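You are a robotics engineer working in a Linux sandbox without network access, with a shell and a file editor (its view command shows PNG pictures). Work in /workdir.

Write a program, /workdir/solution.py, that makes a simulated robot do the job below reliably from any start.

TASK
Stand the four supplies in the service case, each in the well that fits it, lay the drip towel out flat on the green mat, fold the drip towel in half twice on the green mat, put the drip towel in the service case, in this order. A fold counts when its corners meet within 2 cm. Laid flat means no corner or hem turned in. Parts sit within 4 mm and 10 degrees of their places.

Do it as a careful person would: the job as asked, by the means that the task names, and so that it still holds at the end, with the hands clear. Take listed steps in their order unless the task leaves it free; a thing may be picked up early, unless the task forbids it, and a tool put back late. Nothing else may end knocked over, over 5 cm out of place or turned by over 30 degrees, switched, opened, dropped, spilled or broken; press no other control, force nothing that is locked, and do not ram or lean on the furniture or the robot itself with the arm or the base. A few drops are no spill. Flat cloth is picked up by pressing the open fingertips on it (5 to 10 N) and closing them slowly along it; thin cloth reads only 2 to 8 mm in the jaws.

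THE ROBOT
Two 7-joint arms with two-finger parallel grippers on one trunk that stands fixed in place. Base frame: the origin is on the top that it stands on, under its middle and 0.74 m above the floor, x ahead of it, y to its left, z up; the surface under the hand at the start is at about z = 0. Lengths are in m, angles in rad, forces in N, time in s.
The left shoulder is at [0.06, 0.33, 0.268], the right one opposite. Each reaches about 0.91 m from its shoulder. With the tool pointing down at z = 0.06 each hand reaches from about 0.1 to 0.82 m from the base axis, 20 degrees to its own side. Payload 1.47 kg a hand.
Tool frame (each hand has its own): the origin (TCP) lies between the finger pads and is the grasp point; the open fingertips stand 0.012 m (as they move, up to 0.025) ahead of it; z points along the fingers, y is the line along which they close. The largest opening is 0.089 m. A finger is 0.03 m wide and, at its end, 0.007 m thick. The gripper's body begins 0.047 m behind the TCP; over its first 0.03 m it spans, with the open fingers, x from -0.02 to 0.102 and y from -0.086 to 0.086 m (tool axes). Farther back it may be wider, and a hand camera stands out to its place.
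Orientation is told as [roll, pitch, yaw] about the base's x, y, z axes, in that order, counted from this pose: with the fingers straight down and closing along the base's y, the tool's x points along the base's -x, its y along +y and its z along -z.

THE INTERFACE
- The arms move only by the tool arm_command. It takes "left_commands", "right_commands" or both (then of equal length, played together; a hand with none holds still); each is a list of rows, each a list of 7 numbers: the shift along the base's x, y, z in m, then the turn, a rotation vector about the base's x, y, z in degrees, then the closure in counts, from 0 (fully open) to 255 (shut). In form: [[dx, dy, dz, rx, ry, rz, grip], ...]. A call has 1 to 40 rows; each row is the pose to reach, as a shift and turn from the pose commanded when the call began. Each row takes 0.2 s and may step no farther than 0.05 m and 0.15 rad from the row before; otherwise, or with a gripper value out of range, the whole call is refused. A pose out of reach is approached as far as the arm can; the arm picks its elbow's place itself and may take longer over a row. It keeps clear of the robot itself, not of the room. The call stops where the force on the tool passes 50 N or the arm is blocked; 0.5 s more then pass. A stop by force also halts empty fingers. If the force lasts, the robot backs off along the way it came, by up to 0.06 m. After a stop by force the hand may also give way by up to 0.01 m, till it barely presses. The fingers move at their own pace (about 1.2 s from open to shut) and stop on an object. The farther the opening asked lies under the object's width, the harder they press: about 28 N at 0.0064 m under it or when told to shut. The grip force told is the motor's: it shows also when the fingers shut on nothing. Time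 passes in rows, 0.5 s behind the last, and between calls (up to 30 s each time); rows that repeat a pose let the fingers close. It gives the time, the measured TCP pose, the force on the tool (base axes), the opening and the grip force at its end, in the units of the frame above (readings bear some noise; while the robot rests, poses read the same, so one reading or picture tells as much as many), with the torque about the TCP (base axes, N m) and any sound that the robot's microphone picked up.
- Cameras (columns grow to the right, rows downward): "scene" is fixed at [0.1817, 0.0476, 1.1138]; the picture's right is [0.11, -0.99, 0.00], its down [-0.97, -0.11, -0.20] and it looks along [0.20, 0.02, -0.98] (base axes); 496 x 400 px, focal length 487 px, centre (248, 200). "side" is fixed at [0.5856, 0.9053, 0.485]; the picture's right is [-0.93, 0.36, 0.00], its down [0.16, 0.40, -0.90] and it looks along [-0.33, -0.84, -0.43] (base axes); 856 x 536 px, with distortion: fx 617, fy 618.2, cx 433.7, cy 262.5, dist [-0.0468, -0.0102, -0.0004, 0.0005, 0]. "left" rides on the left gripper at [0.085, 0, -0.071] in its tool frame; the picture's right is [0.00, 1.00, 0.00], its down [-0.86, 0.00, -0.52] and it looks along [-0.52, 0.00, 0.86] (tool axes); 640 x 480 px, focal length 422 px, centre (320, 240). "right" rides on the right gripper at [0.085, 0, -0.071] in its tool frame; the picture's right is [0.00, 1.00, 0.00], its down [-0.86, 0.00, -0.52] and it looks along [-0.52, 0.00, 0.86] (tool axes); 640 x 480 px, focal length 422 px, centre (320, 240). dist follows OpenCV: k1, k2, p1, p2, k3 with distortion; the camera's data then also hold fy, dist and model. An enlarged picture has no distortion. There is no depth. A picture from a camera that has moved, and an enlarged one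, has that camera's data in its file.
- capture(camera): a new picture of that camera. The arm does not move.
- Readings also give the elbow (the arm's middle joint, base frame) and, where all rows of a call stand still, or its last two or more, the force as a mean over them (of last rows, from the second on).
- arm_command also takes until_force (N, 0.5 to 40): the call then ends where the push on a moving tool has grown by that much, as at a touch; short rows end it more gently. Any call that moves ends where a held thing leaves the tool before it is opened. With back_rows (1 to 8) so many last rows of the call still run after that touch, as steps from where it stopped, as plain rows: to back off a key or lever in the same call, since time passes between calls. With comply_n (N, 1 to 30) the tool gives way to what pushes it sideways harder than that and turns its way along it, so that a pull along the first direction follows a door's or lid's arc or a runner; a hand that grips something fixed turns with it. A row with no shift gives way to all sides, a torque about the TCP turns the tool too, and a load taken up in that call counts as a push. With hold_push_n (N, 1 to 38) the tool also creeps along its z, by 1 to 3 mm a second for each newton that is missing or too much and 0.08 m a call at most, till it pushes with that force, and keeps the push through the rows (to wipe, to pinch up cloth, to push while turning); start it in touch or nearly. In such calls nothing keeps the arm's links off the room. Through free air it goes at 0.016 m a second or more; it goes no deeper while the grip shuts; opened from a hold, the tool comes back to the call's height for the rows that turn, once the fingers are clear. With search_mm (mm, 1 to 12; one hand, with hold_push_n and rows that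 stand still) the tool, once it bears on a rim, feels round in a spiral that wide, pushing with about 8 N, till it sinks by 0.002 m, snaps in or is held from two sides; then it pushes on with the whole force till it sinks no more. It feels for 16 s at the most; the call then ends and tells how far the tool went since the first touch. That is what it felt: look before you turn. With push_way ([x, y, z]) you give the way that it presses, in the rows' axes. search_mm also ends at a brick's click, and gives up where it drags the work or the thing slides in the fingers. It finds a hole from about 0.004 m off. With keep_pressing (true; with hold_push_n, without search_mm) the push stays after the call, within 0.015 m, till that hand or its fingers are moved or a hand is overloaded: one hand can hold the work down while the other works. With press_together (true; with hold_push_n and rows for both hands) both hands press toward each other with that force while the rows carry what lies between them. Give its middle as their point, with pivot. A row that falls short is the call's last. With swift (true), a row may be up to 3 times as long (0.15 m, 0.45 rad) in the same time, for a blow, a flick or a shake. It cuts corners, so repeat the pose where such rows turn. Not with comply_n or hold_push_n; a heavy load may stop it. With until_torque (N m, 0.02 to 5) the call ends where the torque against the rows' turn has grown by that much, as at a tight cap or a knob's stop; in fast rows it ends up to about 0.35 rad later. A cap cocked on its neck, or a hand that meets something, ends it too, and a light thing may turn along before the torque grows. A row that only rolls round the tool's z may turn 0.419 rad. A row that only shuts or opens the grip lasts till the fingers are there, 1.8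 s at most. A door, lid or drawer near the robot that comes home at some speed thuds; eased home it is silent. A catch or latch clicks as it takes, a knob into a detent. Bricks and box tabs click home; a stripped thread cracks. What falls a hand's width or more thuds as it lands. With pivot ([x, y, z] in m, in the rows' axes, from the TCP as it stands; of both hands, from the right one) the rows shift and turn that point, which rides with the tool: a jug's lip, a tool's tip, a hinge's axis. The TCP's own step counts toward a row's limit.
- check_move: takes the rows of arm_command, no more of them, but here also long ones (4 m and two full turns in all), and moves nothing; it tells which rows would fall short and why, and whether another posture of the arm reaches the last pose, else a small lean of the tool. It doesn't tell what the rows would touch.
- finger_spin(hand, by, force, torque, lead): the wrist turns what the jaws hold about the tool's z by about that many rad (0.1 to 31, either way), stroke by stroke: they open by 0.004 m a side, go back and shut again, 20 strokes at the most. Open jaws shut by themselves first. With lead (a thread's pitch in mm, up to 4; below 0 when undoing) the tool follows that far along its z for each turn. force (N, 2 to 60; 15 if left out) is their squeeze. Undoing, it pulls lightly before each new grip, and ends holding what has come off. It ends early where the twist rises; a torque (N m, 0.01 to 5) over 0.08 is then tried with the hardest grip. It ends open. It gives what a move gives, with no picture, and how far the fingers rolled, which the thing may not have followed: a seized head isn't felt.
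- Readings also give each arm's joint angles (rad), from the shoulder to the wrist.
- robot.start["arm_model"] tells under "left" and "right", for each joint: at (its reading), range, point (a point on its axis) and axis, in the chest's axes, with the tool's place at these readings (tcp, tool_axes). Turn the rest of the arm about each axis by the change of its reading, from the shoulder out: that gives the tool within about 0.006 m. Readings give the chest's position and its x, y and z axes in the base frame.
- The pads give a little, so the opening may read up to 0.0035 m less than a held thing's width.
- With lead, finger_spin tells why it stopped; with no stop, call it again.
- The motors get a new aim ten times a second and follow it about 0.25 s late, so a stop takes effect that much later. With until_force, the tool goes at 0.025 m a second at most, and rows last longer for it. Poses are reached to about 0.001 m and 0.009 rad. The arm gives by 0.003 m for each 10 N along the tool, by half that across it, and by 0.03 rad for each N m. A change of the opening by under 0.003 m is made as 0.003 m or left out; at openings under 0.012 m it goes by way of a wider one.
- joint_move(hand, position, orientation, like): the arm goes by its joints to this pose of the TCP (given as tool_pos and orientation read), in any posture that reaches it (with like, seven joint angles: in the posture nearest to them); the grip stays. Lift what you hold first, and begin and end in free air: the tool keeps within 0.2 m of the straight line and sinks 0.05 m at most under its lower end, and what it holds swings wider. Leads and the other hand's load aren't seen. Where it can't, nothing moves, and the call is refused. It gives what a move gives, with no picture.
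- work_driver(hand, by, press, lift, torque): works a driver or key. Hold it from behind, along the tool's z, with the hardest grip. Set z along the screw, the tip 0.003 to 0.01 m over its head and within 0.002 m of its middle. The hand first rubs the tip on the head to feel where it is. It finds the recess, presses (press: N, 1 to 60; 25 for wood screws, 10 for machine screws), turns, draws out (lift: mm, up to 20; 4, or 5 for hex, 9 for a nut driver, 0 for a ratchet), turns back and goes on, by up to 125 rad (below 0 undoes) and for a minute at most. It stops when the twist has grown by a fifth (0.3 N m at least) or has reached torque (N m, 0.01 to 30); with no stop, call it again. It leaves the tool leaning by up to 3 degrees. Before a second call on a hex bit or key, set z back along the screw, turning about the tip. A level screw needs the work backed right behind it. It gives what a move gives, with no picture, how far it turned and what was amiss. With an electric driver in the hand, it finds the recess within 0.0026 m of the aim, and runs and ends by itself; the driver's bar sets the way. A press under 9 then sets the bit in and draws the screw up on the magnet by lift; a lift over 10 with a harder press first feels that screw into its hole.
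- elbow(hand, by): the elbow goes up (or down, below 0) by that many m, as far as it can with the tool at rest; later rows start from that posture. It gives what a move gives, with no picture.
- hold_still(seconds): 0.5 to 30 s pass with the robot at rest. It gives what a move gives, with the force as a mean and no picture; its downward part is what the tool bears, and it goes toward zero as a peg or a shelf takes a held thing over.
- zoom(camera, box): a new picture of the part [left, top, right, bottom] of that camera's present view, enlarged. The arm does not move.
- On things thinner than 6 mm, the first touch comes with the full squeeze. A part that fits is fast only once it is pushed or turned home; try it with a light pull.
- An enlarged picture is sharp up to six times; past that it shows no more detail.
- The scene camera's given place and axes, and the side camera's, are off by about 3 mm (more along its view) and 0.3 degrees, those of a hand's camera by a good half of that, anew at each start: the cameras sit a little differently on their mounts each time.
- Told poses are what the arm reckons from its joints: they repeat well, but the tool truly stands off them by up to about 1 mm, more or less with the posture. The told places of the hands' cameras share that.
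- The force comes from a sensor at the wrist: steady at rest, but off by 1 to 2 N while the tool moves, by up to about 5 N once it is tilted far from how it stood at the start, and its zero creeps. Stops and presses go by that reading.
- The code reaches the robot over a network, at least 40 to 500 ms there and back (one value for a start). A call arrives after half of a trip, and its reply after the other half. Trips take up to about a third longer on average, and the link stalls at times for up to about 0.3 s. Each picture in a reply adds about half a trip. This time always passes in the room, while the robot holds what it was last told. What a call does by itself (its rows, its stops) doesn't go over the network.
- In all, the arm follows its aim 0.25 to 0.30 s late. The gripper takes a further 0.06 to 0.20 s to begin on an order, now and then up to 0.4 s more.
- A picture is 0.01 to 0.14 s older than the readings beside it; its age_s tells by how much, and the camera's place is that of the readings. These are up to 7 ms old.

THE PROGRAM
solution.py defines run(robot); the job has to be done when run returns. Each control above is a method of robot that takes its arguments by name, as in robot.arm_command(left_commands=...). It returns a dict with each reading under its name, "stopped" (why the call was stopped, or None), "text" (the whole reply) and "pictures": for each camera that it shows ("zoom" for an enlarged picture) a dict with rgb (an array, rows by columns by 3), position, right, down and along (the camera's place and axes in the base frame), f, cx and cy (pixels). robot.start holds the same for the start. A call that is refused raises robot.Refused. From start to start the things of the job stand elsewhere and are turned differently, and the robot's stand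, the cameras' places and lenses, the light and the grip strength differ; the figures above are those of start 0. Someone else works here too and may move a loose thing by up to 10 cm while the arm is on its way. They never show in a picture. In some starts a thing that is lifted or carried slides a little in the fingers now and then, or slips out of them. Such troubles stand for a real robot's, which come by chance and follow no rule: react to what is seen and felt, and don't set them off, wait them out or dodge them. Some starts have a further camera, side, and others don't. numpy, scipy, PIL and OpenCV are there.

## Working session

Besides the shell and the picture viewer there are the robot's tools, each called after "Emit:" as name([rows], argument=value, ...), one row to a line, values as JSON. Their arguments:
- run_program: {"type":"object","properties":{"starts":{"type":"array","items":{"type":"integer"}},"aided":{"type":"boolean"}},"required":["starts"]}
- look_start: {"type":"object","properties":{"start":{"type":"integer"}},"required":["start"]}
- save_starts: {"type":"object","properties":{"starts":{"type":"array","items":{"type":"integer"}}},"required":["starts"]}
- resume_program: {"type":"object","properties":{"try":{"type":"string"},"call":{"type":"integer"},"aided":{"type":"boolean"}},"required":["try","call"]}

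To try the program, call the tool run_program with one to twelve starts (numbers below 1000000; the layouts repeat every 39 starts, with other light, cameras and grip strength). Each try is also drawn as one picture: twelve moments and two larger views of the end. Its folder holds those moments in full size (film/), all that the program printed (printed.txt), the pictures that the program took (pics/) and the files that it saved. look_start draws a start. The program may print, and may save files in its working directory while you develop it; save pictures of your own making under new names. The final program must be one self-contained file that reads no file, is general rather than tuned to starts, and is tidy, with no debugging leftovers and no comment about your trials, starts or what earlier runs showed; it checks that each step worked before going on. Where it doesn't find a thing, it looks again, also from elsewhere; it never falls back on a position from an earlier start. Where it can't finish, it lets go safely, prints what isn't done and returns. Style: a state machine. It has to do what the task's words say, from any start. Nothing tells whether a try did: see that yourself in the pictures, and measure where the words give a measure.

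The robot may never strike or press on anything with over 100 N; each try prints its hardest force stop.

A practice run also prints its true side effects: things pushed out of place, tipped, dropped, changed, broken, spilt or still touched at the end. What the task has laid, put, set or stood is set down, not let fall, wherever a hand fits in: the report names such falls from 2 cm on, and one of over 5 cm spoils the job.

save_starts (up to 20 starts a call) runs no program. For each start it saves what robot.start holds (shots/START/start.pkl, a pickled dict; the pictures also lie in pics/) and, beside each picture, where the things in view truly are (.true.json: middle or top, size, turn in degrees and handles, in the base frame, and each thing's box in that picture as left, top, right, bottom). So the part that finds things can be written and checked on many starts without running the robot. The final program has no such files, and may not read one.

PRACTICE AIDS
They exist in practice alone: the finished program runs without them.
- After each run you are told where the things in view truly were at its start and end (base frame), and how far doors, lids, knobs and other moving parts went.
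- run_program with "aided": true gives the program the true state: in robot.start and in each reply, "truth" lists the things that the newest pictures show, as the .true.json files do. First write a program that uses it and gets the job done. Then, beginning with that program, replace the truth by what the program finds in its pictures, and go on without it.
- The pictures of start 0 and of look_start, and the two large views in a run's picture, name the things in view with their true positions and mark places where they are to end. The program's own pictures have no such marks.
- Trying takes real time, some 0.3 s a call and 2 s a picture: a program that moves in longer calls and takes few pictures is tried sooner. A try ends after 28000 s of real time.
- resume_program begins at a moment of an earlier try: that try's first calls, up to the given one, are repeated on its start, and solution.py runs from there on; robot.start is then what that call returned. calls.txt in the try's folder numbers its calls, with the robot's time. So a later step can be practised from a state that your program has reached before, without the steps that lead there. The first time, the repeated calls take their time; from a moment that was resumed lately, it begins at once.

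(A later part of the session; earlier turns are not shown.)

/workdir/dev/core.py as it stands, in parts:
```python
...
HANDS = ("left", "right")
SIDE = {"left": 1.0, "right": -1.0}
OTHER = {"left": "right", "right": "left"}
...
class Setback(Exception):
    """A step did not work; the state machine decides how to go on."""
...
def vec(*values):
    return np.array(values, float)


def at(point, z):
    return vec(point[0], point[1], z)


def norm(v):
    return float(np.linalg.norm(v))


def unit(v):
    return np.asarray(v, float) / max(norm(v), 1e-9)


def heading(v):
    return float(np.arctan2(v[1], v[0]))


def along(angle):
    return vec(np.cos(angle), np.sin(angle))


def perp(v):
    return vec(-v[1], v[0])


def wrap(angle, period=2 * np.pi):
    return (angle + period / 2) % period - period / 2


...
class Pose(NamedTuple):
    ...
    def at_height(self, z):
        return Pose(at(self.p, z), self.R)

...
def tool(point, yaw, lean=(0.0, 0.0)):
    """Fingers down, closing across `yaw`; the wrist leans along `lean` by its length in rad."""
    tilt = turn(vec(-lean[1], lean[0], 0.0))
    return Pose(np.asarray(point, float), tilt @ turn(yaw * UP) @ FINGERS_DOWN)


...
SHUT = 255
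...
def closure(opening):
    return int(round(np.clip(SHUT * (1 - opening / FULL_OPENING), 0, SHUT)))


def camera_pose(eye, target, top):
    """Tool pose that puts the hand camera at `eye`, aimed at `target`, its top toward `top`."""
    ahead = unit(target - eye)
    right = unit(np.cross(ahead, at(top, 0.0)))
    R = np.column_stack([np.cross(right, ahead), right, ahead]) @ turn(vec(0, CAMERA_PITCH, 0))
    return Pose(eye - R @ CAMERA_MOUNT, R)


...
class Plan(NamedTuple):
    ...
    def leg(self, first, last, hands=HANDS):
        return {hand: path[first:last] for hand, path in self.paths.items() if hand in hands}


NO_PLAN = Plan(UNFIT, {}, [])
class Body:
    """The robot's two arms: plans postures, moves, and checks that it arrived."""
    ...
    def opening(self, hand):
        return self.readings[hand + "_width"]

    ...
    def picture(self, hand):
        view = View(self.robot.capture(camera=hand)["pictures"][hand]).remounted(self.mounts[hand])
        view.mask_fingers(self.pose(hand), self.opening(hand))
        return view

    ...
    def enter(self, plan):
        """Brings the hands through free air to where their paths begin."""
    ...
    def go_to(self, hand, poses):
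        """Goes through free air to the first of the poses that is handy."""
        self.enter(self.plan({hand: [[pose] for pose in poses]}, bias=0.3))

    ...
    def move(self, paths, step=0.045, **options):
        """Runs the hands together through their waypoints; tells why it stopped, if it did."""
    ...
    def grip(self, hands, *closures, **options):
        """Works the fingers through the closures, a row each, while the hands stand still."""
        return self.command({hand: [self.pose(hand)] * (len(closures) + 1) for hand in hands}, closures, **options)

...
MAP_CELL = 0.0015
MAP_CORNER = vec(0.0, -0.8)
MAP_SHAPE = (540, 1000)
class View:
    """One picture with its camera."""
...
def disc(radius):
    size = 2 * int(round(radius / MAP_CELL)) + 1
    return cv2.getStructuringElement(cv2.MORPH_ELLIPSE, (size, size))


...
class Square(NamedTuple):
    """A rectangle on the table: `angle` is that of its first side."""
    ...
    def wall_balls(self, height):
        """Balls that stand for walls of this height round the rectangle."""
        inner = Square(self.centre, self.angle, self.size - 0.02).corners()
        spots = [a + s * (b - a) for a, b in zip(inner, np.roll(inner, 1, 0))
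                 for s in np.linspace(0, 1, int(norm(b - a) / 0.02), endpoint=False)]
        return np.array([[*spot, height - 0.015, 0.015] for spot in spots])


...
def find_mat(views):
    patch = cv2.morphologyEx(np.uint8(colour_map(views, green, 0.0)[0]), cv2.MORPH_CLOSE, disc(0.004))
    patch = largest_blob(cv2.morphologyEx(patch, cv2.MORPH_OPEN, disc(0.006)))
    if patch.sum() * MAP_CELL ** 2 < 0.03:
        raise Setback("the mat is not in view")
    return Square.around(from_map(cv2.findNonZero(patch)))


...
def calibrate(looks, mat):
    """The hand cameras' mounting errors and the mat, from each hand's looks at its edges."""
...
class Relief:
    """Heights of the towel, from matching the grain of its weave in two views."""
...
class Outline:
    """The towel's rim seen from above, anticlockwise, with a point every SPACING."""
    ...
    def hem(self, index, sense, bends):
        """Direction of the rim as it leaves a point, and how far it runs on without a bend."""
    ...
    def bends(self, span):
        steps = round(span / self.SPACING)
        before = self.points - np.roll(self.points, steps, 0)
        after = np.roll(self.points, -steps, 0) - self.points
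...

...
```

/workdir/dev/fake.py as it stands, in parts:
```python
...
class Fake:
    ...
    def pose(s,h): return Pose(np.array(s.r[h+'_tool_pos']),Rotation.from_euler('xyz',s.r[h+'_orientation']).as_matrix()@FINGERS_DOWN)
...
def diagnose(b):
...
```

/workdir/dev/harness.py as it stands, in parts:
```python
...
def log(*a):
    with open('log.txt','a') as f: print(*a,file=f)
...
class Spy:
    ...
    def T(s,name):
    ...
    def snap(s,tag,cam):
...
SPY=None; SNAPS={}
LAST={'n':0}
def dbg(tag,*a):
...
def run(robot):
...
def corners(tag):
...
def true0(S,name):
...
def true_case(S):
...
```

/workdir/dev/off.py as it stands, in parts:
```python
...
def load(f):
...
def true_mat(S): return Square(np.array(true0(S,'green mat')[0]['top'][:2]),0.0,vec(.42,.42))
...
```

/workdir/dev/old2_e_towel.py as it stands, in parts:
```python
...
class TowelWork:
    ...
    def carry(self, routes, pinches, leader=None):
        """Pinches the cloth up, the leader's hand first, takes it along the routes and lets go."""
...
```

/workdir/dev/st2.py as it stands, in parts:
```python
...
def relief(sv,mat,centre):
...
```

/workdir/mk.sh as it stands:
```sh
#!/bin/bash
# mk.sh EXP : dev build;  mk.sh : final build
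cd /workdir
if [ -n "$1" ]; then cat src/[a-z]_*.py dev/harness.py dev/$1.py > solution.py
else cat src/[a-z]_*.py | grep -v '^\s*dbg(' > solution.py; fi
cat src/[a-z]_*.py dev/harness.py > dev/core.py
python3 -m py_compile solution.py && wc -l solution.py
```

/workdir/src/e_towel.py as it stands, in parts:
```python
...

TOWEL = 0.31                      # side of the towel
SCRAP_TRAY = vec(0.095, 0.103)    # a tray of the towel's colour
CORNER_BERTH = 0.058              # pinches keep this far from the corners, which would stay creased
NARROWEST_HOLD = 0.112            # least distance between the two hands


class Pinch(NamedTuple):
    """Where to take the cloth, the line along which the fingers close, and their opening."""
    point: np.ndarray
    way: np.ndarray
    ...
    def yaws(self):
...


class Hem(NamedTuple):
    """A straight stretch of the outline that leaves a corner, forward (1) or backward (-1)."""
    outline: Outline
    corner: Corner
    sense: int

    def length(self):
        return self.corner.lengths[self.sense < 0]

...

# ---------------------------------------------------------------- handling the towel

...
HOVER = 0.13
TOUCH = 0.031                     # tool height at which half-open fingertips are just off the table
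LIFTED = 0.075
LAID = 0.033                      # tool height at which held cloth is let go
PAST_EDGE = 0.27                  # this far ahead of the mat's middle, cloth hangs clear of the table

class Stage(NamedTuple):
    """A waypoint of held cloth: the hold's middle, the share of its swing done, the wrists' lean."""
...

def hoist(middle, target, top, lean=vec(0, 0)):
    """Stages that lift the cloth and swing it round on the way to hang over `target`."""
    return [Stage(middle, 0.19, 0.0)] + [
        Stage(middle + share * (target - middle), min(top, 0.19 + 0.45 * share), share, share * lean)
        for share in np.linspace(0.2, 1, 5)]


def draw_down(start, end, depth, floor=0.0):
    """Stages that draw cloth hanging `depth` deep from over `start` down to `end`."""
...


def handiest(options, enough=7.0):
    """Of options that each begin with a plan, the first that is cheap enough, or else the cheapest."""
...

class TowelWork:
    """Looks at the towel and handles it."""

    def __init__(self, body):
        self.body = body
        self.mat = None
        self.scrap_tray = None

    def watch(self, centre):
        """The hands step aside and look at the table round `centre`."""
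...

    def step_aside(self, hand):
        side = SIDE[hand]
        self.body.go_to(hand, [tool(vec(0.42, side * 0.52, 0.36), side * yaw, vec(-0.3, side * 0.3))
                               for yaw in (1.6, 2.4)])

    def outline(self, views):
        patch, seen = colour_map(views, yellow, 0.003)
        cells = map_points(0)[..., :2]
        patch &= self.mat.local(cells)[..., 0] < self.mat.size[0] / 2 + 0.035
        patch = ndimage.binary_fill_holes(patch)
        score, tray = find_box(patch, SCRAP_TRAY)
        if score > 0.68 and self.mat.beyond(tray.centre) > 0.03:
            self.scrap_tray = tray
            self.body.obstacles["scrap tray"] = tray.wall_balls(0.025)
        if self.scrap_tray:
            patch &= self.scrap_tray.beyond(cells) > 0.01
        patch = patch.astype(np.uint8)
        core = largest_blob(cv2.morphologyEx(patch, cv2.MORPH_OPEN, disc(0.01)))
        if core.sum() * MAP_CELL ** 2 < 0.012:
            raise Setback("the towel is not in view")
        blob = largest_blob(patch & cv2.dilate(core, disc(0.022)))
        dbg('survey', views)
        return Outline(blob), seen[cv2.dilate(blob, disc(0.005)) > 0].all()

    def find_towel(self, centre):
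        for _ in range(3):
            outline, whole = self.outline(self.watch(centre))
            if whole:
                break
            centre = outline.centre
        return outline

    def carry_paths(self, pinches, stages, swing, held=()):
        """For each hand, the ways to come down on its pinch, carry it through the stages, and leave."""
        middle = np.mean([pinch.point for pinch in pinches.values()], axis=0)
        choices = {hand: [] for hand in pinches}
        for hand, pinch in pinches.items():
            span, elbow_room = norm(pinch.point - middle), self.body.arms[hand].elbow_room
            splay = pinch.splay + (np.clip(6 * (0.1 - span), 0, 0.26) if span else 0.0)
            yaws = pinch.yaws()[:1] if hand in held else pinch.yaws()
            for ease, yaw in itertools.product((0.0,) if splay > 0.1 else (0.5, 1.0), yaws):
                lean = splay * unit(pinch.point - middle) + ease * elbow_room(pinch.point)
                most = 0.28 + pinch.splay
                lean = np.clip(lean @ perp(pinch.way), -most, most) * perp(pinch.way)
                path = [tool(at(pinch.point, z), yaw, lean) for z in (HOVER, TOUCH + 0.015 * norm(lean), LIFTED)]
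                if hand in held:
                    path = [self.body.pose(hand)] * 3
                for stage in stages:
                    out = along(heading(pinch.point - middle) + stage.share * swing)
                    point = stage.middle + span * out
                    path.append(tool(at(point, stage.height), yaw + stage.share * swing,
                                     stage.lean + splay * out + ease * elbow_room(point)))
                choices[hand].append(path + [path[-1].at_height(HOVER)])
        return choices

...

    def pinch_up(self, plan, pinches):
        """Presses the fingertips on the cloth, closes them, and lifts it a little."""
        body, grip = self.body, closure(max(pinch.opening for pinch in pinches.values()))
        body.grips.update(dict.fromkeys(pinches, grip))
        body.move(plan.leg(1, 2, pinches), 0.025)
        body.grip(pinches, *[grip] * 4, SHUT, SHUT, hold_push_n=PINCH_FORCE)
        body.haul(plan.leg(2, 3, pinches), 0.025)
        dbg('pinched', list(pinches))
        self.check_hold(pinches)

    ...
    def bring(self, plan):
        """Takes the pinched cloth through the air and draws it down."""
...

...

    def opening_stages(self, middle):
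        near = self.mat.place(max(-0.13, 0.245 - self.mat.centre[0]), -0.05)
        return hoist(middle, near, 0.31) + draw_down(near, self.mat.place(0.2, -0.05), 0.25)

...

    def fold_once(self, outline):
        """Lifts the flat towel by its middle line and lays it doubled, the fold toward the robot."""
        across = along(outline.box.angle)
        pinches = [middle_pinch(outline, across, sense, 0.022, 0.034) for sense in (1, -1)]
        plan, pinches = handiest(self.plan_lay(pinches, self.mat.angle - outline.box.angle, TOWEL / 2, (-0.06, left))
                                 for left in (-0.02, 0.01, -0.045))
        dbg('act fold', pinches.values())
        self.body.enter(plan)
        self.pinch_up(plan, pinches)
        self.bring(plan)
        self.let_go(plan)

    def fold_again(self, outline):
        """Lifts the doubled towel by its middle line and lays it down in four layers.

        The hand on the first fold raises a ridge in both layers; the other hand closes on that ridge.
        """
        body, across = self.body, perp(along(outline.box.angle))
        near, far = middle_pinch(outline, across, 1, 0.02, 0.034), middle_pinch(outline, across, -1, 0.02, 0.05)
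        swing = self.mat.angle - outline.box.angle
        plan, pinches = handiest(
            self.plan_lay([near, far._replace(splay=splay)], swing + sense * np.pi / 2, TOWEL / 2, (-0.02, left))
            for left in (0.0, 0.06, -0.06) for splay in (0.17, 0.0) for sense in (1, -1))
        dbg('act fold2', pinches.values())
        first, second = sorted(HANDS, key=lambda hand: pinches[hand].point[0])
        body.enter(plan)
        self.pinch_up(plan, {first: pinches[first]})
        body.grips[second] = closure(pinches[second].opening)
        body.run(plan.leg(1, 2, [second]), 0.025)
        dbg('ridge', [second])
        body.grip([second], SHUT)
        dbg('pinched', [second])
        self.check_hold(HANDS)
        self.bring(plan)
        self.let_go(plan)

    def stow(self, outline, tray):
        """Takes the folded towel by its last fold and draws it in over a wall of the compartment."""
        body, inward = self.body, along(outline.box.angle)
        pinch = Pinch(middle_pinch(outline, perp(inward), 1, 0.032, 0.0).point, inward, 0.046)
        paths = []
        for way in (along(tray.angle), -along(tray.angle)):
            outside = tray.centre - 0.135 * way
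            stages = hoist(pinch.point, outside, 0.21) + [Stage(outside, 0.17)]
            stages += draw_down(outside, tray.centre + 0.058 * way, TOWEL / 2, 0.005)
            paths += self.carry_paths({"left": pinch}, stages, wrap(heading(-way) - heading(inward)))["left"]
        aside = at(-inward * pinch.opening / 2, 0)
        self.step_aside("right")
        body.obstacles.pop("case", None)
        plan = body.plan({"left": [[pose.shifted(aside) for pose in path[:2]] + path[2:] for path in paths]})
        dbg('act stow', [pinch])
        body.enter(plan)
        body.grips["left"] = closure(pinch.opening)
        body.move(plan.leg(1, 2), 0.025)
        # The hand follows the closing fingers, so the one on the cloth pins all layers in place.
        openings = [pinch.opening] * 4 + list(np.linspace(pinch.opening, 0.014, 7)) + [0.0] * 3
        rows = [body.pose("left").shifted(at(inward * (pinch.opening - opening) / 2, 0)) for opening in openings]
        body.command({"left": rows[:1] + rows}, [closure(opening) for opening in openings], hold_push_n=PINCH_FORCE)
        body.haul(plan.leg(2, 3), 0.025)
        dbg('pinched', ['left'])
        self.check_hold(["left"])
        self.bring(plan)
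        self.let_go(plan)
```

View /workdir/dev/m0.png

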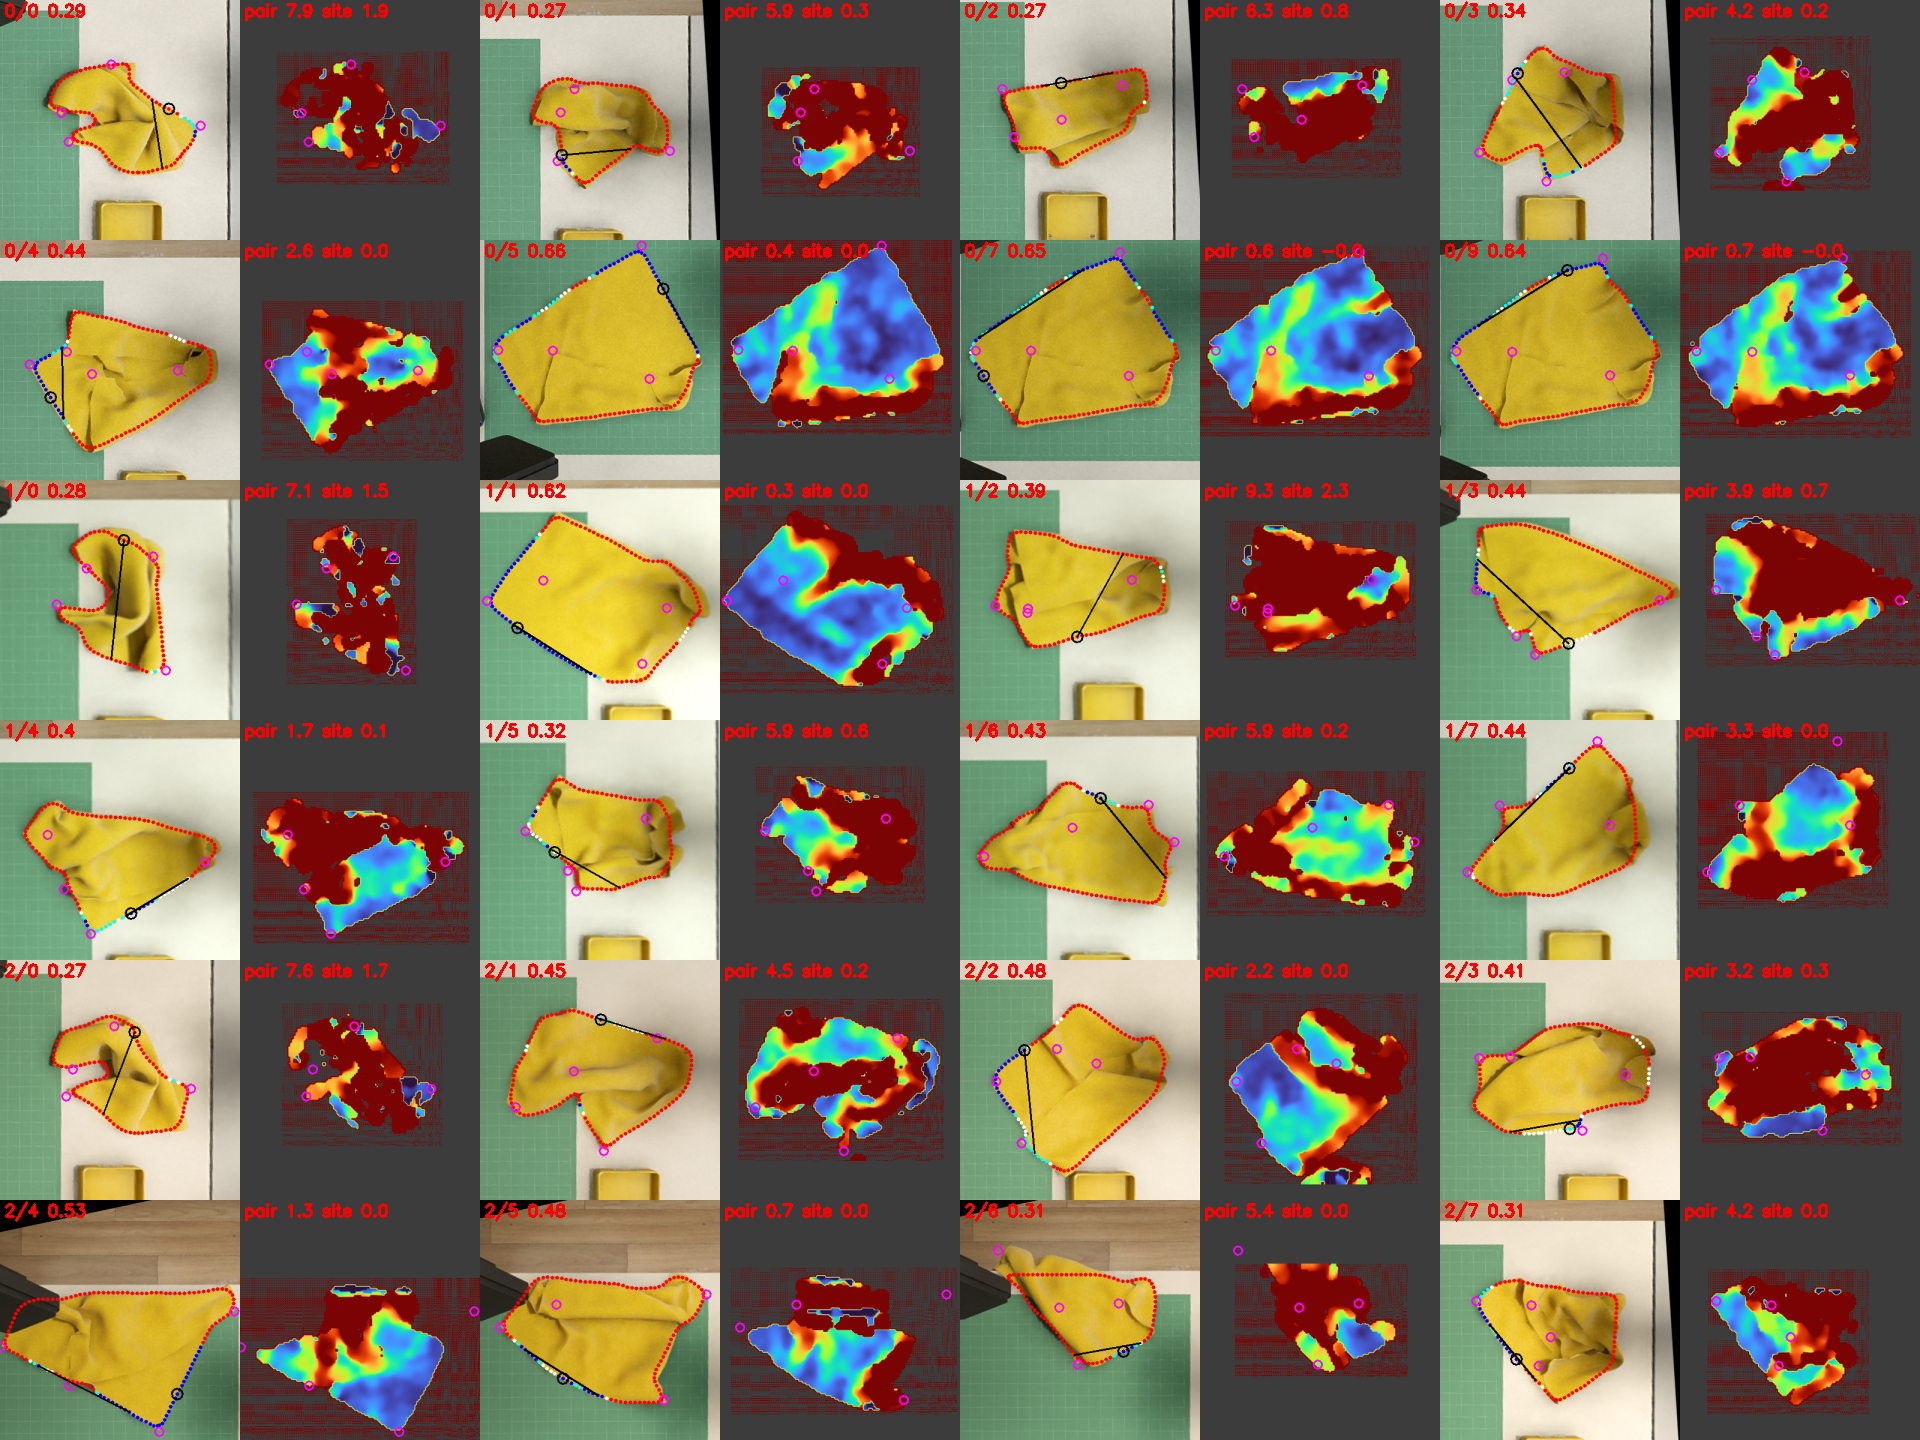

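```bash
cd /workdir; ls runs/022_start16 runs/023_start6 | head -70; python3 -c "
import json
for f in ['scene','left']:
  for t in json.load(open('shots/0/pics/000_%s.true.json'%f))['things']:
    if t['name'] in('test strip tub','power bridge','inhibitor bottle','dye dropper','service case','brown supply tray') or 'goal' in t['name']: print(f,t)
"
```

```text
runs/022_start16:
calls.txt
film
film.png
log.txt
pics
printed.txt
solution.py
x001_watch_l.json
x001_watch_l.png
x002_watch_r.json
x002_watch_r.png
x003_pinched_l.json
x003_pinched_l.png
x004_hung_s.json
x004_hung_s.png
x005_hung_r.json
x005_hung_r.png
x006_end_l.json
x006_end_l.png
x007_end_s.json
x007_end_s.png

runs/023_start6:
calls.txt
film
film.png
log.txt
o01draw.png
o02none.png
o03draw.png
o04open.png
o05spread.png
o06fold.png
o07fold2.png
o08stow.png
pics
printed.txt
relief.pkl
solution.py
x001_watch_l.json
x001_watch_l.png
x002_watch_r.json
x002_watch_r.png
x003_watch_l.json
x003_watch_l.png
x004_watch_l.json
x004_watch_l.png
x005_watch_r.json
x005_watch_r.png
x006_watch_l.json
x006_watch_l.png
x007_watch_l.json
x007_watch_l.png
x008_watch_r.json
x008_watch_r.png
x009_watch_l.json
x009_watch_l.png
x010_watch_r.json
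x010_watch_r.png
x011_fold_l.json
x011_fold_l.png
x012_fold_r.json
x012_fold_r.png
x013_fold_l.json
x013_fold_l.png
x014_fold_r.json
x014_fold_r.png
x015_end_l.json
x015_end_l.png
scene {'name': 'service case', 'centre': [0.318, 0.353, 0.015], 'size': [0.204, 0.256, 0.03], 'yaw': -75.0, 'tilt': 0, 'foot_top_z': [0.0, 0.03], 'box': [73, 163, 176, 287]}
scene {'name': 'inhibitor bottle', 'centre': [0.541, 0.398, 0.04], 'size': [0.028, 0.028, 0.071], 'yaw': 104.0, 'tilt': 0, 'foot_top_z': [0.004, 0.075], 'box': [110, 117, 127, 136]}
scene {'name': 'dye dropper', 'centre': [0.529, 0.448, 0.036], 'size': [0.021, 0.021, 0.064], 'yaw': 104.0, 'tilt': 0, 'foot_top_z': [0.004, 0.068], 'box': [88, 121, 104, 138]}
scene {'name': 'test strip tub', 'centre': [0.568, 0.288, 0.032], 'size': [0.025, 0.025, 0.056], 'yaw': 104.0, 'tilt': 0, 'foot_top_z': [0.004, 0.06], 'box': [159, 111, 174, 130]}
scene {'name': 'power bridge', 'centre': [0.555, 0.343, 0.024], 'size': [0.052, 0.012, 0.039], 'yaw': 154.0, 'tilt': 0, 'foot_top_z': [0.004, 0.043], 'box': [134, 114, 153, 138]}
scene {'name': 'service case', 'top': [0.342, 0.359, 0.004], 'size': [0.196, 0.199], 'yaw': -75.0}
scene {'name': 'brown supply tray', 'centre': [0.548, 0.371, 0.005], 'size': [0.22, 0.056, 0.01], 'yaw': 104.0, 'tilt': 0, 'foot_top_z': [0.0, 0.01], 'box': [86, 112, 180, 146]}
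left {'name': 'service case', 'centre': [0.318, 0.353, 0.015], 'size': [0.204, 0.256, 0.03], 'yaw': -75.0, 'tilt': 0, 'foot_top_z': [0.0, 0.03]}
left {'name': 'inhibitor bottle', 'centre': [0.541, 0.398, 0.04], 'size': [0.028, 0.028, 0.071], 'yaw': 104.0, 'tilt': 0, 'foot_top_z': [0.004, 0.075], 'box': [376, 78, 430, 138]}
left {'name': 'dye dropper', 'centre': [0.529, 0.448, 0.036], 'size': [0.021, 0.021, 0.064], 'yaw': 104.0, 'tilt': 0, 'foot_top_z': [0.004, 0.068], 'box': [454, 64, 515, 114]}
left {'name': 'test strip tub', 'centre': [0.568, 0.288, 0.032], 'size': [0.025, 0.025, 0.056], 'yaw': 104.0, 'tilt': 0, 'foot_top_z': [0.004, 0.06], 'box': [210, 116, 266, 181]}
left {'name': 'power bridge', 'centre': [0.555, 0.343, 0.024], 'size': [0.052, 0.012, 0.039], 'yaw': 154.0, 'tilt': 0, 'foot_top_z': [0.004, 0.043], 'box': [297, 80, 345, 163]}
left {'name': 'service case', 'top': [0.342, 0.359, 0.004], 'size': [0.196, 0.199], 'yaw': -75.0}
left {'name': 'brown supply tray', 'centre': [0.548, 0.371, 0.005], 'size': [0.22, 0.056, 0.01], 'yaw': 104.0, 'tilt': 0, 'foot_top_z': [0.0, 0.01], 'box': [203, 28, 515, 171]}
```

View /workdir/runs/022_start16/x006_end_l.png

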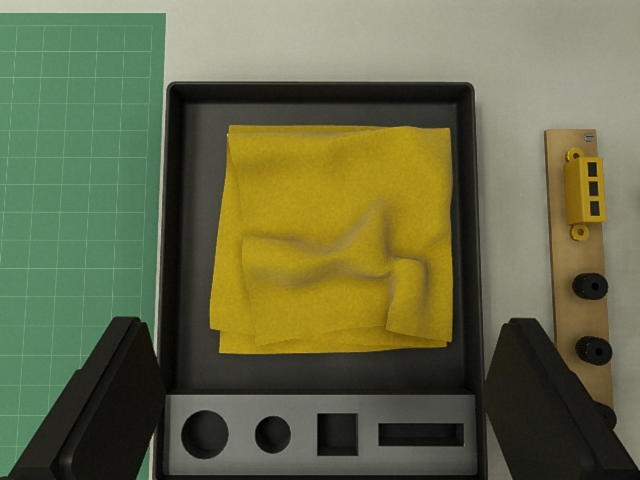

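View /workdir/start0/pics/000_left.png

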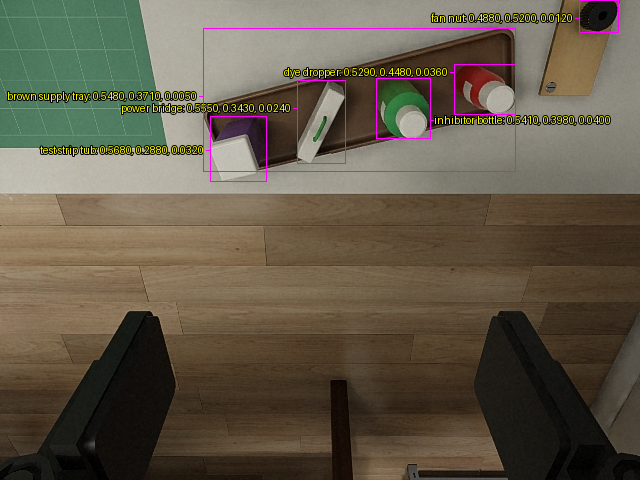

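```bash
cd /workdir; python3 - <<'EOF'
s=open('src/e_towel.py').read()
a=s.index('class Hem(NamedTuple)'); b=s.index('# ---------------------------------------------------------------- handling the towel')
s=s[:a]+'''class Hold(NamedTuple):
    """Pinches for both hands, the side on which the cloth lies, and whether they share one hem."""
    cost: float
    pinches: tuple
    inward: np.ndarray
    one_hem: bool


class Shape:
    """The towel as it lies, with places along its rim and how unlike a bare hem each is."""
    STRIDE = 4

    def __init__(self, outline, relief):
        self.outline, self.relief = outline, relief
        points, stride = outline.points, self.STRIDE
        self.points = ndimage.uniform_filter1d(points, 4 * stride + 1, axis=0, mode="wrap")[::stride]
        chords = np.roll(points, -2 * stride, 0) - np.roll(points, 2 * stride, 0)
        self.inward = np.array([perp(unit(chord)) for chord in chords[::stride]])
        heights = relief(self.points[:, None] + vec(0.008, 0.015, 0.025, 0.035, 0.045)[:, None] * self.inward[:, None])
        excess = np.clip(heights - 0.0032, 0, 0.012) / 0.004
        self.thickness = ndimage.uniform_filter1d(excess @ vec(0.3, 0.3, 0.2, 0.15, 0.05), 3, mode="wrap")
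        tips = np.array([corner.point for corner in outline.corners if corner.angle < 2.0] + [vec(9, 9)])
        berth = np.linalg.norm(self.points[:, None] - tips, axis=2).min(1)
        bend = np.abs(outline.bends(0.016))[::stride]
        self.costs = (self.thickness + np.clip((CORNER_BERTH - berth) / 0.012, 0, None) ** 2
                      + 4 * np.clip(bend - 0.2, 0, None) ** 2)

    def pinch(self, index):
        return Pinch(self.points[index] + HEM_INSET * self.inward[index], self.inward[index], HEM_OPENING)

    def single_pinches(self):
        """Pinches on the rim that lie apart, the best first."""
        chosen = []
        for index in np.argsort(self.costs):
            if all(norm(self.points[index] - self.points[other]) > 0.04 for other in chosen):
                chosen.append(index)
                yield self.pinch(index)

    def holds(self, facing):
        """Unlike pairs of pinches by which to hang the towel and lay it toward `facing`, the best first."""
        count, found, chosen = len(self.points), [], []
        sites = np.flatnonzero(self.costs < 2.5)
        for i, j in itertools.permutations(sites, 2):
            span, steps = norm(self.points[j] - self.points[i]), (j - i) % count
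            if not (NARROWEST_HOLD < span < WIDEST_HOLD and steps < count / 2):
                continue
            between = np.arange(i, i + steps) % count
            inward = perp(unit(self.points[j] - self.points[i]))
            bow = np.abs((self.points[between] - self.points[i]) @ inward).max()
            swing = abs(wrap(facing - heading(inward)))
            cost = self.costs[i] + self.costs[j] + self.thickness[between].mean() + 6 * max(0, 0.19 - span)
            cost += np.clip((bow - 0.012) / 0.015, 0, 1.5) + (swing > WIDEST_SWING) * (1.5 if bow < 0.02 else 0.7)
            found.append((cost, i, j, inward, bow < 0.02))
        for cost, i, j, inward, one_hem in sorted(found, key=lambda pair: pair[0]):
            if all(np.abs(self.points[[i, j]] - other).max() > 0.02 for other in chosen):
                chosen.append(self.points[[i, j]])
                yield Hold(cost, (self.pinch(i), self.pinch(j)), inward, one_hem)

    def middle_pinch(self, across, sense, inset, opening):
        """A pinch midway along one of the two sides that run along `across`.

        What the side lacks of the towel's length is taken to lie in its bumps.
        """
        centre, outward = self.outline.box.centre, sense * perp(across)
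        a, b = ((self.outline.points - centre) @ np.array([across, outward]).T).T
        side = np.median(b[(b > 0) & (np.abs(a) < 0.025)])
        band = np.abs(b - side + 0.028) < 0.014
        low, high = np.median(a[band & (a < 0)]), np.median(a[band & (a > 0)])
        line = centre + np.linspace(low + 0.008, high - 0.008, 60)[:, None] * across + (side - 0.028) * outward
        heights = self.relief(line)
        bumps = np.clip(heights - np.median(heights) - 0.001, 0, 0.012).reshape(2, -1) ** 2
        share = (bumps[1].sum() - bumps[0].sum()) / (bumps.sum() + 2e-5)
        lack = TOWEL - (high - low)
        middle = (low + high) / 2 + (share * lack / 2 if 0 < lack < 0.04 else 0.0)
        dbg('middle', round(high - low, 4), round(share, 2))
        return Pinch(centre + middle * across + (side - inset) * outward, across, opening)


'''+s[b:]
s=s.replace('TOWEL = 0.31                      #','TOWEL = 0.313                     #')
s=s.replace('''NARROWEST_HOLD = 0.112            # least distance between the two hands
''','''NARROWEST_HOLD = 0.112            # least distance between the two hands
WIDEST_HOLD = 0.215
WIDEST_SWING = np.radians(125)    # turned farther, the arms would cross
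HEM_INSET = 0.013
HEM_OPENING = 0.044
''')
s=s.replace('''        return Outline(blob), seen[cv2.dilate(blob, disc(0.005)) > 0].all()

    def find_towel(self, centre):
        for _ in range(3):
            outline, whole = self.outline(self.watch(centre))
            if whole:
                break
            centre = outline.centre
        return outline
''','''        return Outline(blob), seen[cv2.dilate(blob, disc(0.005)) > 0].all()

    def find_towel(self, centre):
        for _ in range(3):
            views = self.watch(centre)
            outline, whole = self.outline(views)
            if whole:
                break
            centre = outline.centre
        return Shape(outline, Relief(views, self.mat, outline.points))
''')
a=s.index('    def carry_paths'); b=s.index('    def pinch_up')
s=s[:a]+'''    def carry_paths(self, pinches, stages, swing):
        """For each hand, the ways to come down on its pinch, carry it through the stages, and leave."""
        middle = np.mean([pinch.point for pinch in pinches.values()], axis=0)
        choices = {hand: [] for hand in pinches}
        for hand, pinch in pinches.items():
            span, elbow_room = norm(pinch.point - middle), self.body.arms[hand].elbow_room
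            splay = pinch.splay + (np.clip(6 * (0.1 - span), 0, 0.26) if span else 0.0)
            for ease, yaw in itertools.product((0.0,) if splay > 0.1 else (0.5, 1.0), pinch.yaws()):
                lean = splay * unit(pinch.point - middle) + ease * elbow_room(pinch.point)
                most = 0.28 + pinch.splay
                lean = np.clip(lean @ perp(pinch.way), -most, most) * perp(pinch.way)
                path = [tips(pinch.point, z, yaw, lean) for z in (HOVER, TOUCH + 0.015 * norm(lean), LIFTED)]
                for stage in stages:
                    out = along(heading(pinch.point - middle) + stage.share * swing)
                    point = stage.middle + max(span - SLACK, 0) * out
                    path.append(tips(point, stage.height, yaw + stage.share * swing,
                                     stage.lean + splay * out + ease * elbow_room(point)))
                choices[hand].append(path + [path[-1].at_height(HOVER)])
        return choices

    def lay_stages(self, middle, depth, end, slant=0.0, lean=0.59):
        """Stages that hang the towel past the table's edge and draw it in, till the hold is at `end`.

        Its hem thus slides up over the edge, and no corner lands on its tip and tucks under.
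        """
        end = max(end[0], NEAREST_LAY - self.mat.centre[0]), end[1]
        far = self.mat.place(PAST_EDGE, end[1] + np.tan(slant) * (PAST_EDGE - end[0]))
        top, lean = depth + 0.045, -lean * along(self.mat.angle)
        return (hoist(middle, far, top, lean) + [Stage(far, top - 0.075, 1, lean)]
                + draw_down(far, self.mat.place(*end), depth))

    def plan_lay(self, pinches, swing, depth, end, slant=0.0, tweak=None):
        stages = self.lay_stages((pinches[0].point + pinches[1].point) / 2, depth, end, slant)
        stages = tweak(stages) if tweak else stages
        leftward = perp(along(self.mat.angle - swing))
        pinches = dict(zip(HANDS, sorted(pinches, key=lambda pinch: -pinch.point @ leftward)))
        return self.body.plan(self.carry_paths(pinches, stages, wrap(swing + slant))), pinches

'''+s[b:]
s=s.replace('''def hoist(middle''','''def tips(point, height, yaw, lean):
    """The tool pose whose fingertips are over the point."""
    return tool(at(point + 0.02 * lean, height), yaw, lean)


def hoist(middle''')
s=s.replace('''PAST_EDGE = 0.27 ''','''SLACK = 0.003                     # each hand comes this much nearer, as taut cloth pulls out of the grip
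NEAREST_LAY = 0.24                # least x at which the hands lay cloth down
PAST_EDGE = 0.27 ''')
a=s.index('    def opening_stages'); b=s.index('    def fold_once')
s=s[:a]+'''    def carry(self, plan, pinches):
        self.body.enter(plan)
        self.pinch_up(plan, pinches)
        self.bring(plan)
        self.let_go(plan)

    def draw_out(self, shape):
        """Hangs the towel from one hand and draws it onto the mat, so that a corner trails behind."""
        for pinch, hand in itertools.product(itertools.islice(shape.single_pinches(), 5), HANDS[::-1]):
            if SIDE[hand] * pinch.point[1] < -0.2:
                continue
            self.step_aside(OTHER[hand])
            paths = []
            for slant, left in ((0.42, -0.1), (0.2, -0.04), (-0.42, 0.03), (0.2, -0.12)):
                stages = self.lay_stages(pinch.point, 0.35, (-0.13, left), slant, 0.75)
                swing = wrap(self.mat.angle + slant - heading(pinch.way))
                paths += self.carry_paths({hand: pinch}, stages, swing)[hand]
            plan = self.body.plan({hand: paths}, bias=0.25)
            if plan is not NO_PLAN:
                dbg('act draw', [pinch])
                return self.carry(plan, {hand: pinch})
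        raise Setback("neither hand reaches the towel")

    def spread(self, shape, worst):
        """Hangs the towel from both hands and lays it on the mat; returns the hold, if one is good enough."""
        for hold in itertools.islice(shape.holds(self.mat.angle), 8):
            if hold.cost > worst:
                break
            swing = wrap(self.mat.angle - heading(hold.inward))
            swing = swing if abs(swing) <= WIDEST_SWING else wrap(swing, np.pi)
            middle = (hold.pinches[0].point + hold.pinches[1].point) / 2
            left = -0.02 + 0.6 * (middle - shape.outline.centre) @ perp(along(self.mat.angle - swing))
            options = [(TOWEL, (0.035 - TOWEL / 2, np.clip(left, -0.06, 0.02)), 0.0)]
            if not hold.one_hem:
                options = [(TOWEL, (-0.13, -0.09), 0.35), (TOWEL, (-0.13, -0.03), 0.0)]
            plan, pinches = handiest(self.plan_lay(hold.pinches, swing, *option, tweak=TWEAK) for option in options)
            dbg('spread plan', round(hold.cost, 2), hold.one_hem, round(np.degrees(heading(hold.inward))), round(plan.cost, 1))
            if plan is not NO_PLAN:
                dbg('act spread', pinches.values())
                self.carry(plan, pinches)
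                return hold
        return None

'''+s[b:]
s=s.replace('''    def fold_once(self, outline):
        """Lifts the flat towel by its middle line and lays it doubled, the fold toward the robot."""
        across = along(outline.box.angle)
        pinches = [middle_pinch(outline, across, sense, 0.022, 0.034) for sense in (1, -1)]
        plan, pinches = handiest(self.plan_lay(pinches, self.mat.angle - outline.box.angle, TOWEL / 2, (-0.06, left))
                                 for left in (-0.02, 0.01, -0.045))
        dbg('act fold', pinches.values())
        self.body.enter(plan)
        self.pinch_up(plan, pinches)
        self.bring(plan)
        self.let_go(plan)
''','''    def fold_once(self, shape):
        """Lifts the flat towel by its middle line and lays it doubled, the fold toward the robot."""
        angle = shape.outline.box.angle
        pinches = [shape.middle_pinch(along(angle), sense, 0.022, 0.034) for sense in (1, -1)]
        plan, pinches = handiest(self.plan_lay(pinches, self.mat.angle - angle, TOWEL / 2, (-0.06, left))
                                 for left in (-0.02, 0.01, -0.045))
        dbg('act fold', pinches.values())
        self.carry(plan, pinches)
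''')
s=s.replace('''    def fold_again(self, outline):''','''    def fold_again(self, shape):''').replace('''        body, across = self.body, perp(along(outline.box.angle))
        near, far = middle_pinch(outline, across, 1, 0.02, 0.034), middle_pinch(outline, across, -1, 0.02, 0.05)
        swing = self.mat.angle - outline.box.angle''','''        body, angle = self.body, shape.outline.box.angle
        near = shape.middle_pinch(perp(along(angle)), 1, 0.02, 0.034)
        far = shape.middle_pinch(perp(along(angle)), -1, 0.02, 0.05)
        swing = self.mat.angle - angle''')
s=s.replace('def stow(self, outline, tray)','def stow(self, shape, tray)').replace('''body, inward = self.body, along(outline.box.angle)
        pinch = Pinch(middle_pinch(outline, perp(inward), 1, 0.032, 0.0).point, inward, 0.046)''','''body, inward = self.body, along(shape.outline.box.angle)
        pinch = Pinch(shape.middle_pinch(perp(inward), 1, 0.032, 0.0).point, inward, 0.046)''')
s=s.replace('''class TowelWork:''','''TWEAK = None


class TowelWork:''')
s=s.replace('''    def step_aside(self, hand):
        side = SIDE[hand]
        self.body.go_to(hand, [tool(vec(0.42, side * 0.52, 0.36), side * yaw, vec(-0.3, side * 0.3))
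                               for yaw in (1.6, 2.4)])
''','''    def step_aside(self, hand):
        side, place = SIDE[hand], vec(0.42, SIDE[hand] * 0.52, 0.36)
        if norm(self.body.pose(hand).p - place) > 0.01:
            self.body.go_to(hand, [tool(place, side * yaw, vec(-0.3, side * 0.3)) for yaw in (1.6, 2.4)])

    def align_cameras(self):
        """Looks at the mat from several sides with each hand, to learn just how the cameras sit."""
        body = self.body
        centre = find_mat([View(body.readings["pictures"]["scene"])]).centre
        looks = {hand: [view] for hand, view in zip(HANDS, self.watch(centre))}
        for hand, side in SIDE.items():
            self.step_aside(OTHER[hand])
            for eye, aim, tops in (((0.06, 0.03, 0.44), (0.0, -0.03), ((0, 1), (0.5, 1), (1, 0.5))),
                                   ((0.03, 0.02, 0.27), (0.03, 0.02), ((-1, 0), (-1, -0.5), (-1, 0.5)))):
                mirror = vec(1, side, 1)
                body.go_to(hand, [camera_pose(at(centre, 0) + mirror * eye, at(centre + mirror[:2] * aim, 0),
                                              mirror[:2] * top) for top in tops])
                looks[hand].append(body.picture(hand))
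        body.mounts, self.mat = calibrate(looks, find_mat([looks[hand][0] for hand in HANDS]))
''')
open('src/e_towel.py','w').write(s)
EOF
cat > dev/exp16.py <<'EOF'
def recover(b):
    low=[h for h in HANDS if b.opening(h)>0.0007 and b.opening(h)<0.02]
    if low and max(b.pose(h).p[2] for h in low)>0.08:
        b.move({h:[Pose(vec(min(b.pose(h).p[0],0.5),*b.pose(h).p[1:]),b.pose(h).R),Pose(vec(min(b.pose(h).p[0],0.42),b.pose(h).p[1],0.06),b.pose(h).R)] for h in HANDS if b.opening(h)<0.02})
    b.grip(HANDS,closure(0.03)); b.move({h:[b.pose(h).at_height(max(0.14,b.pose(h).p[2]))] for h in HANDS})
def true_mid(tag):
    t=SPY.T('drip towel'); C=np.array(t['own_corners'])[:,:2]; log(tag,'mids',[np.round((C[i]+C[i-1])/2,4).tolist() for i in range(4)])
def finish(spy,S,b,w,o,stage=0):
    spy.tag='fold'
    if stage<1:
        true_mid('flat'); w.fold_once(o); o=w.find_towel(w.mat.centre); corners('fold1')
    if stage<2:
        w.fold_again(o); o=w.find_towel(w.mat.centre); corners('fold2')
def collect(spy,S,b,w):
    c=true_case(S); strip=c.place(0,-0.102); tr=[t for t in true0(S,'brown supply tray')]; w.step_aside('right')
    def look(tag,poses):
        try: b.go_to('left',poses); spy.snap(tag,'left')
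        except Setback as e: log('look failed',tag,e)
    tray=np.array(tr[0]['centre'][:2]) if tr else w.mat.place(0.17,0.34); ta=np.radians(tr[0]['yaw']) if tr else 1.57
    mid=w.mat.place(0.03,0.33)
    look('case',[camera_pose(at(mid,0.5),at(mid,0),vec(*t)) for t in ((0,-1),(-0.5,-1),(0,1))])
    for k in (1,-1): look('wells',[camera_pose(at(strip+0.02*k*perp(along(c.angle)),0.24),at(strip,0),k*perp(along(c.angle+d))) for d in (0,0.4,-0.4,0.8,-0.8)])
    for k in (1,-1): look('tray',[camera_pose(at(tray+k*0.05*perp(along(ta)),0.29),at(tray,0.03),k*perp(along(ta+d))) for d in (0,0.4,-0.4,0.8,-0.8)])
def variant(w,V):
    global TWEAK,HEM_INSET,HEM_OPENING
    if V==1: TWEAK=lambda st:st[:-2]+[s._replace(lean=vec(0.45,0)) for s in st[-2:]]
    if V==2: TWEAK=lambda st:st[:-1]+[st[-1]._replace(height=0.048)]
    if V==3:
        HEM_INSET,HEM_OPENING=0.039,0.036; old=w.let_go
        def let_go(plan):
            if SPY.tag=='fold': return old(plan)
            w.body.grip(plan.paths,*[SHUT]*4,*[closure(x) for x in np.linspace(0.012,0.04,8)],hold_push_n=5); w.body.run(plan.leg(-1,None),0.025)
        w.let_go=let_go
def experiment(spy,S):
    b=Body(spy); w=TowelWork(b); LAST['w']=w; spy.tag='cal'; b.obstacles['case']=true_case(S).wall_balls(0.03)
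    w.align_cameras(); log('mat',w.mat,true0(S,'green mat')[0]['top'])
    collect(spy,S,b,w); spy.tag='watch'; V=ORDER.index(S)%4 if S in ORDER else 0; variant(w,V); log('variant',V)
    c=w.mat.place(0,-0.25); flat=False; last=None; draws=0
    for i in range(7):
        try:
            o=w.find_towel(c); c=w.mat.place(0,-0.03); t=corners(f'towel{i}'); log('area',round(o.outline.area,4),o.outline.box.size)
            if t['lies_open']>=0.955 and last=='spread': flat=True; break
            if i==6: dbg('act end',[]); break
            last=None
            if i and w.spread(o,2.2+draws*0.9): last='spread'; draws=0
            else: draws+=1; w.draw_out(o); last='draw'
        except Setback as e:
            log('SETBACK',e); recover(b); last='setback'
    if flat: finish(spy,S,b,w,o)
ORDER=[0,1,2,3,4,5,6,7,8,20,13,26]
EOF
./mk.sh exp16
cat > dev/t5.py <<'EOF'
from fake import *
import sys
COST=[]
core.dbg=lambda t,*a:(COST.append(a[0]) if t=='enter' else None)
def poly(pts):
    blob=np.zeros(MAP_SHAPE,np.uint8); cv2.fillPoly(blob,[((pts-MAP_CORNER)/MAP_CELL)[:,::-1].astype(np.int32)],1); return Shape(Outline(blob),lambda p:np.full(p.shape[:-1],0.002))
def sq(c,a,b_,ang): return poly(Square(c,ang,vec(a,b_)).corners())
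core.calibrate=lambda l,m:({h:np.zeros(6) for h in HANDS},m)
for S in map(int,sys.argv[1:]):
    rng=np.random.default_rng(S)
    R=Fake(S); b=Body(R); w=TowelWork(b); R.verbose=bool(os.environ.get("V"))
    w.mat=true_mat(S); core.find_mat=lambda v:w.mat
    b.obstacles['case']=true_case(S).wall_balls(0.03); b.obstacles['scrap']=Square(w.mat.place(-0.16,-0.285),0,SCRAP_TRAY).wall_balls(0.025)
    tw=true0(S,'drip towel'); o=poly(np.array(tw[0]['corners'])[:,:2]) if tw else sq(w.mat.place(0.05,-0.3),0.2,0.13,0.2)
    b.picture=lambda h:None
    if os.environ.get('D'): diagnose(b)
    out=[]
    def step(name,f):
        try:
            if name!='cal': w.watch(w.mat.place(0,-0.25) if name=='draw' else w.mat.centre)
            t0=time.time(); n=len(COST); r=f(); out.append(f"{name} {max(COST[n:]+[0]):.1f}/{time.time()-t0:.0f}s"+(' NONE' if r is None and name[:2]=='sp' else '')+(f' end{b.pose("right").p[:2]-w.mat.centre}' if name=='draw' else ''))
        except Setback as e: out.append(f'{name} FAIL {e}')
    step('cal',w.align_cameras)
    step('draw',lambda:w.draw_out(o))
    h=w.mat.place(-0.13,-0.1); d=along(0.42); n=perp(d)
    cone=poly(np.array([h,h+0.27*d-0.1*n,h+0.37*d,h+0.27*d+0.1*n])); cone.costs[(cone.points-h)@d<0.27]=9; cone.costs[(cone.points-h)@d>0.27]*=0.3
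    step('spV',lambda:w.spread(cone,9))
    step('spread',lambda:w.spread(sq(w.mat.place(0.04,-0.03),.31,.31,rng.uniform(-0.6,0.6)),3))
    step('f1',lambda:w.fold_once(sq(w.mat.place(0.02,-0.02),.31,.31,rng.normal(0,0.05))))
    step('f2',lambda:w.fold_again(sq(w.mat.place(0.01,-0.02),.155,.31,rng.normal(0,0.04))))
    print(S,' | '.join(out),flush=True)
EOF
cd dev; (python3 t5.py 0 1 2 3 & python3 t5.py 20 26 13 4; wait) 2>&1 | cut -c1-300
```

```text
1313 solution.py
20 cal 0.8/1s | draw 0.7/4s end[-0.08  -0.099] | spV 6.4/4s | spread 4.0/2s | f1 0.6/2s | f2 5.2/1s
0 cal 0.6/1s | draw 1.1/3s end[-0.129 -0.098] | spV 0.0/12s NONE | spread 2.5/2s | f1 0.5/2s | f2 1.7/1s
26 cal 1.2/1s | draw 1.6/3s end[-0.121 -0.098] | spV 5.2/6s | spread 4.4/2s | f1 1.4/1s | f2 5.0/1s
1 cal 1.1/1s | draw 1.5/4s end[-0.121 -0.098] | spV 5.5/6s | spread 1.6/4s | f1 0.7/2s | f2 5.0/2s
13 cal 0.8/1s | draw 1.3/4s end[-0.124 -0.095] | spV 5.6/6s | spread 4.8/2s | f1 0.6/1s | f2 2.3/1s
2 cal 0.6/1s | draw 1.1/4s end[-0.126 -0.096] | spV 5.3/8s | spread 2.2/2s | f1 0.6/2s | f2 1.8/1s
4 cal 0.6/1s | draw 0.7/3s end[-0.129 -0.098] | spV 0.0/12s NONE | spread 2.8/4s | f1 0.5/2s | f2 2.4/1s
3 cal 0.6/1s | draw 1.0/3s end[-0.126 -0.096] | spV 5.8/5s | spread 3.3/3s | f1 0.6/1s | f2 1.6/1s
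```

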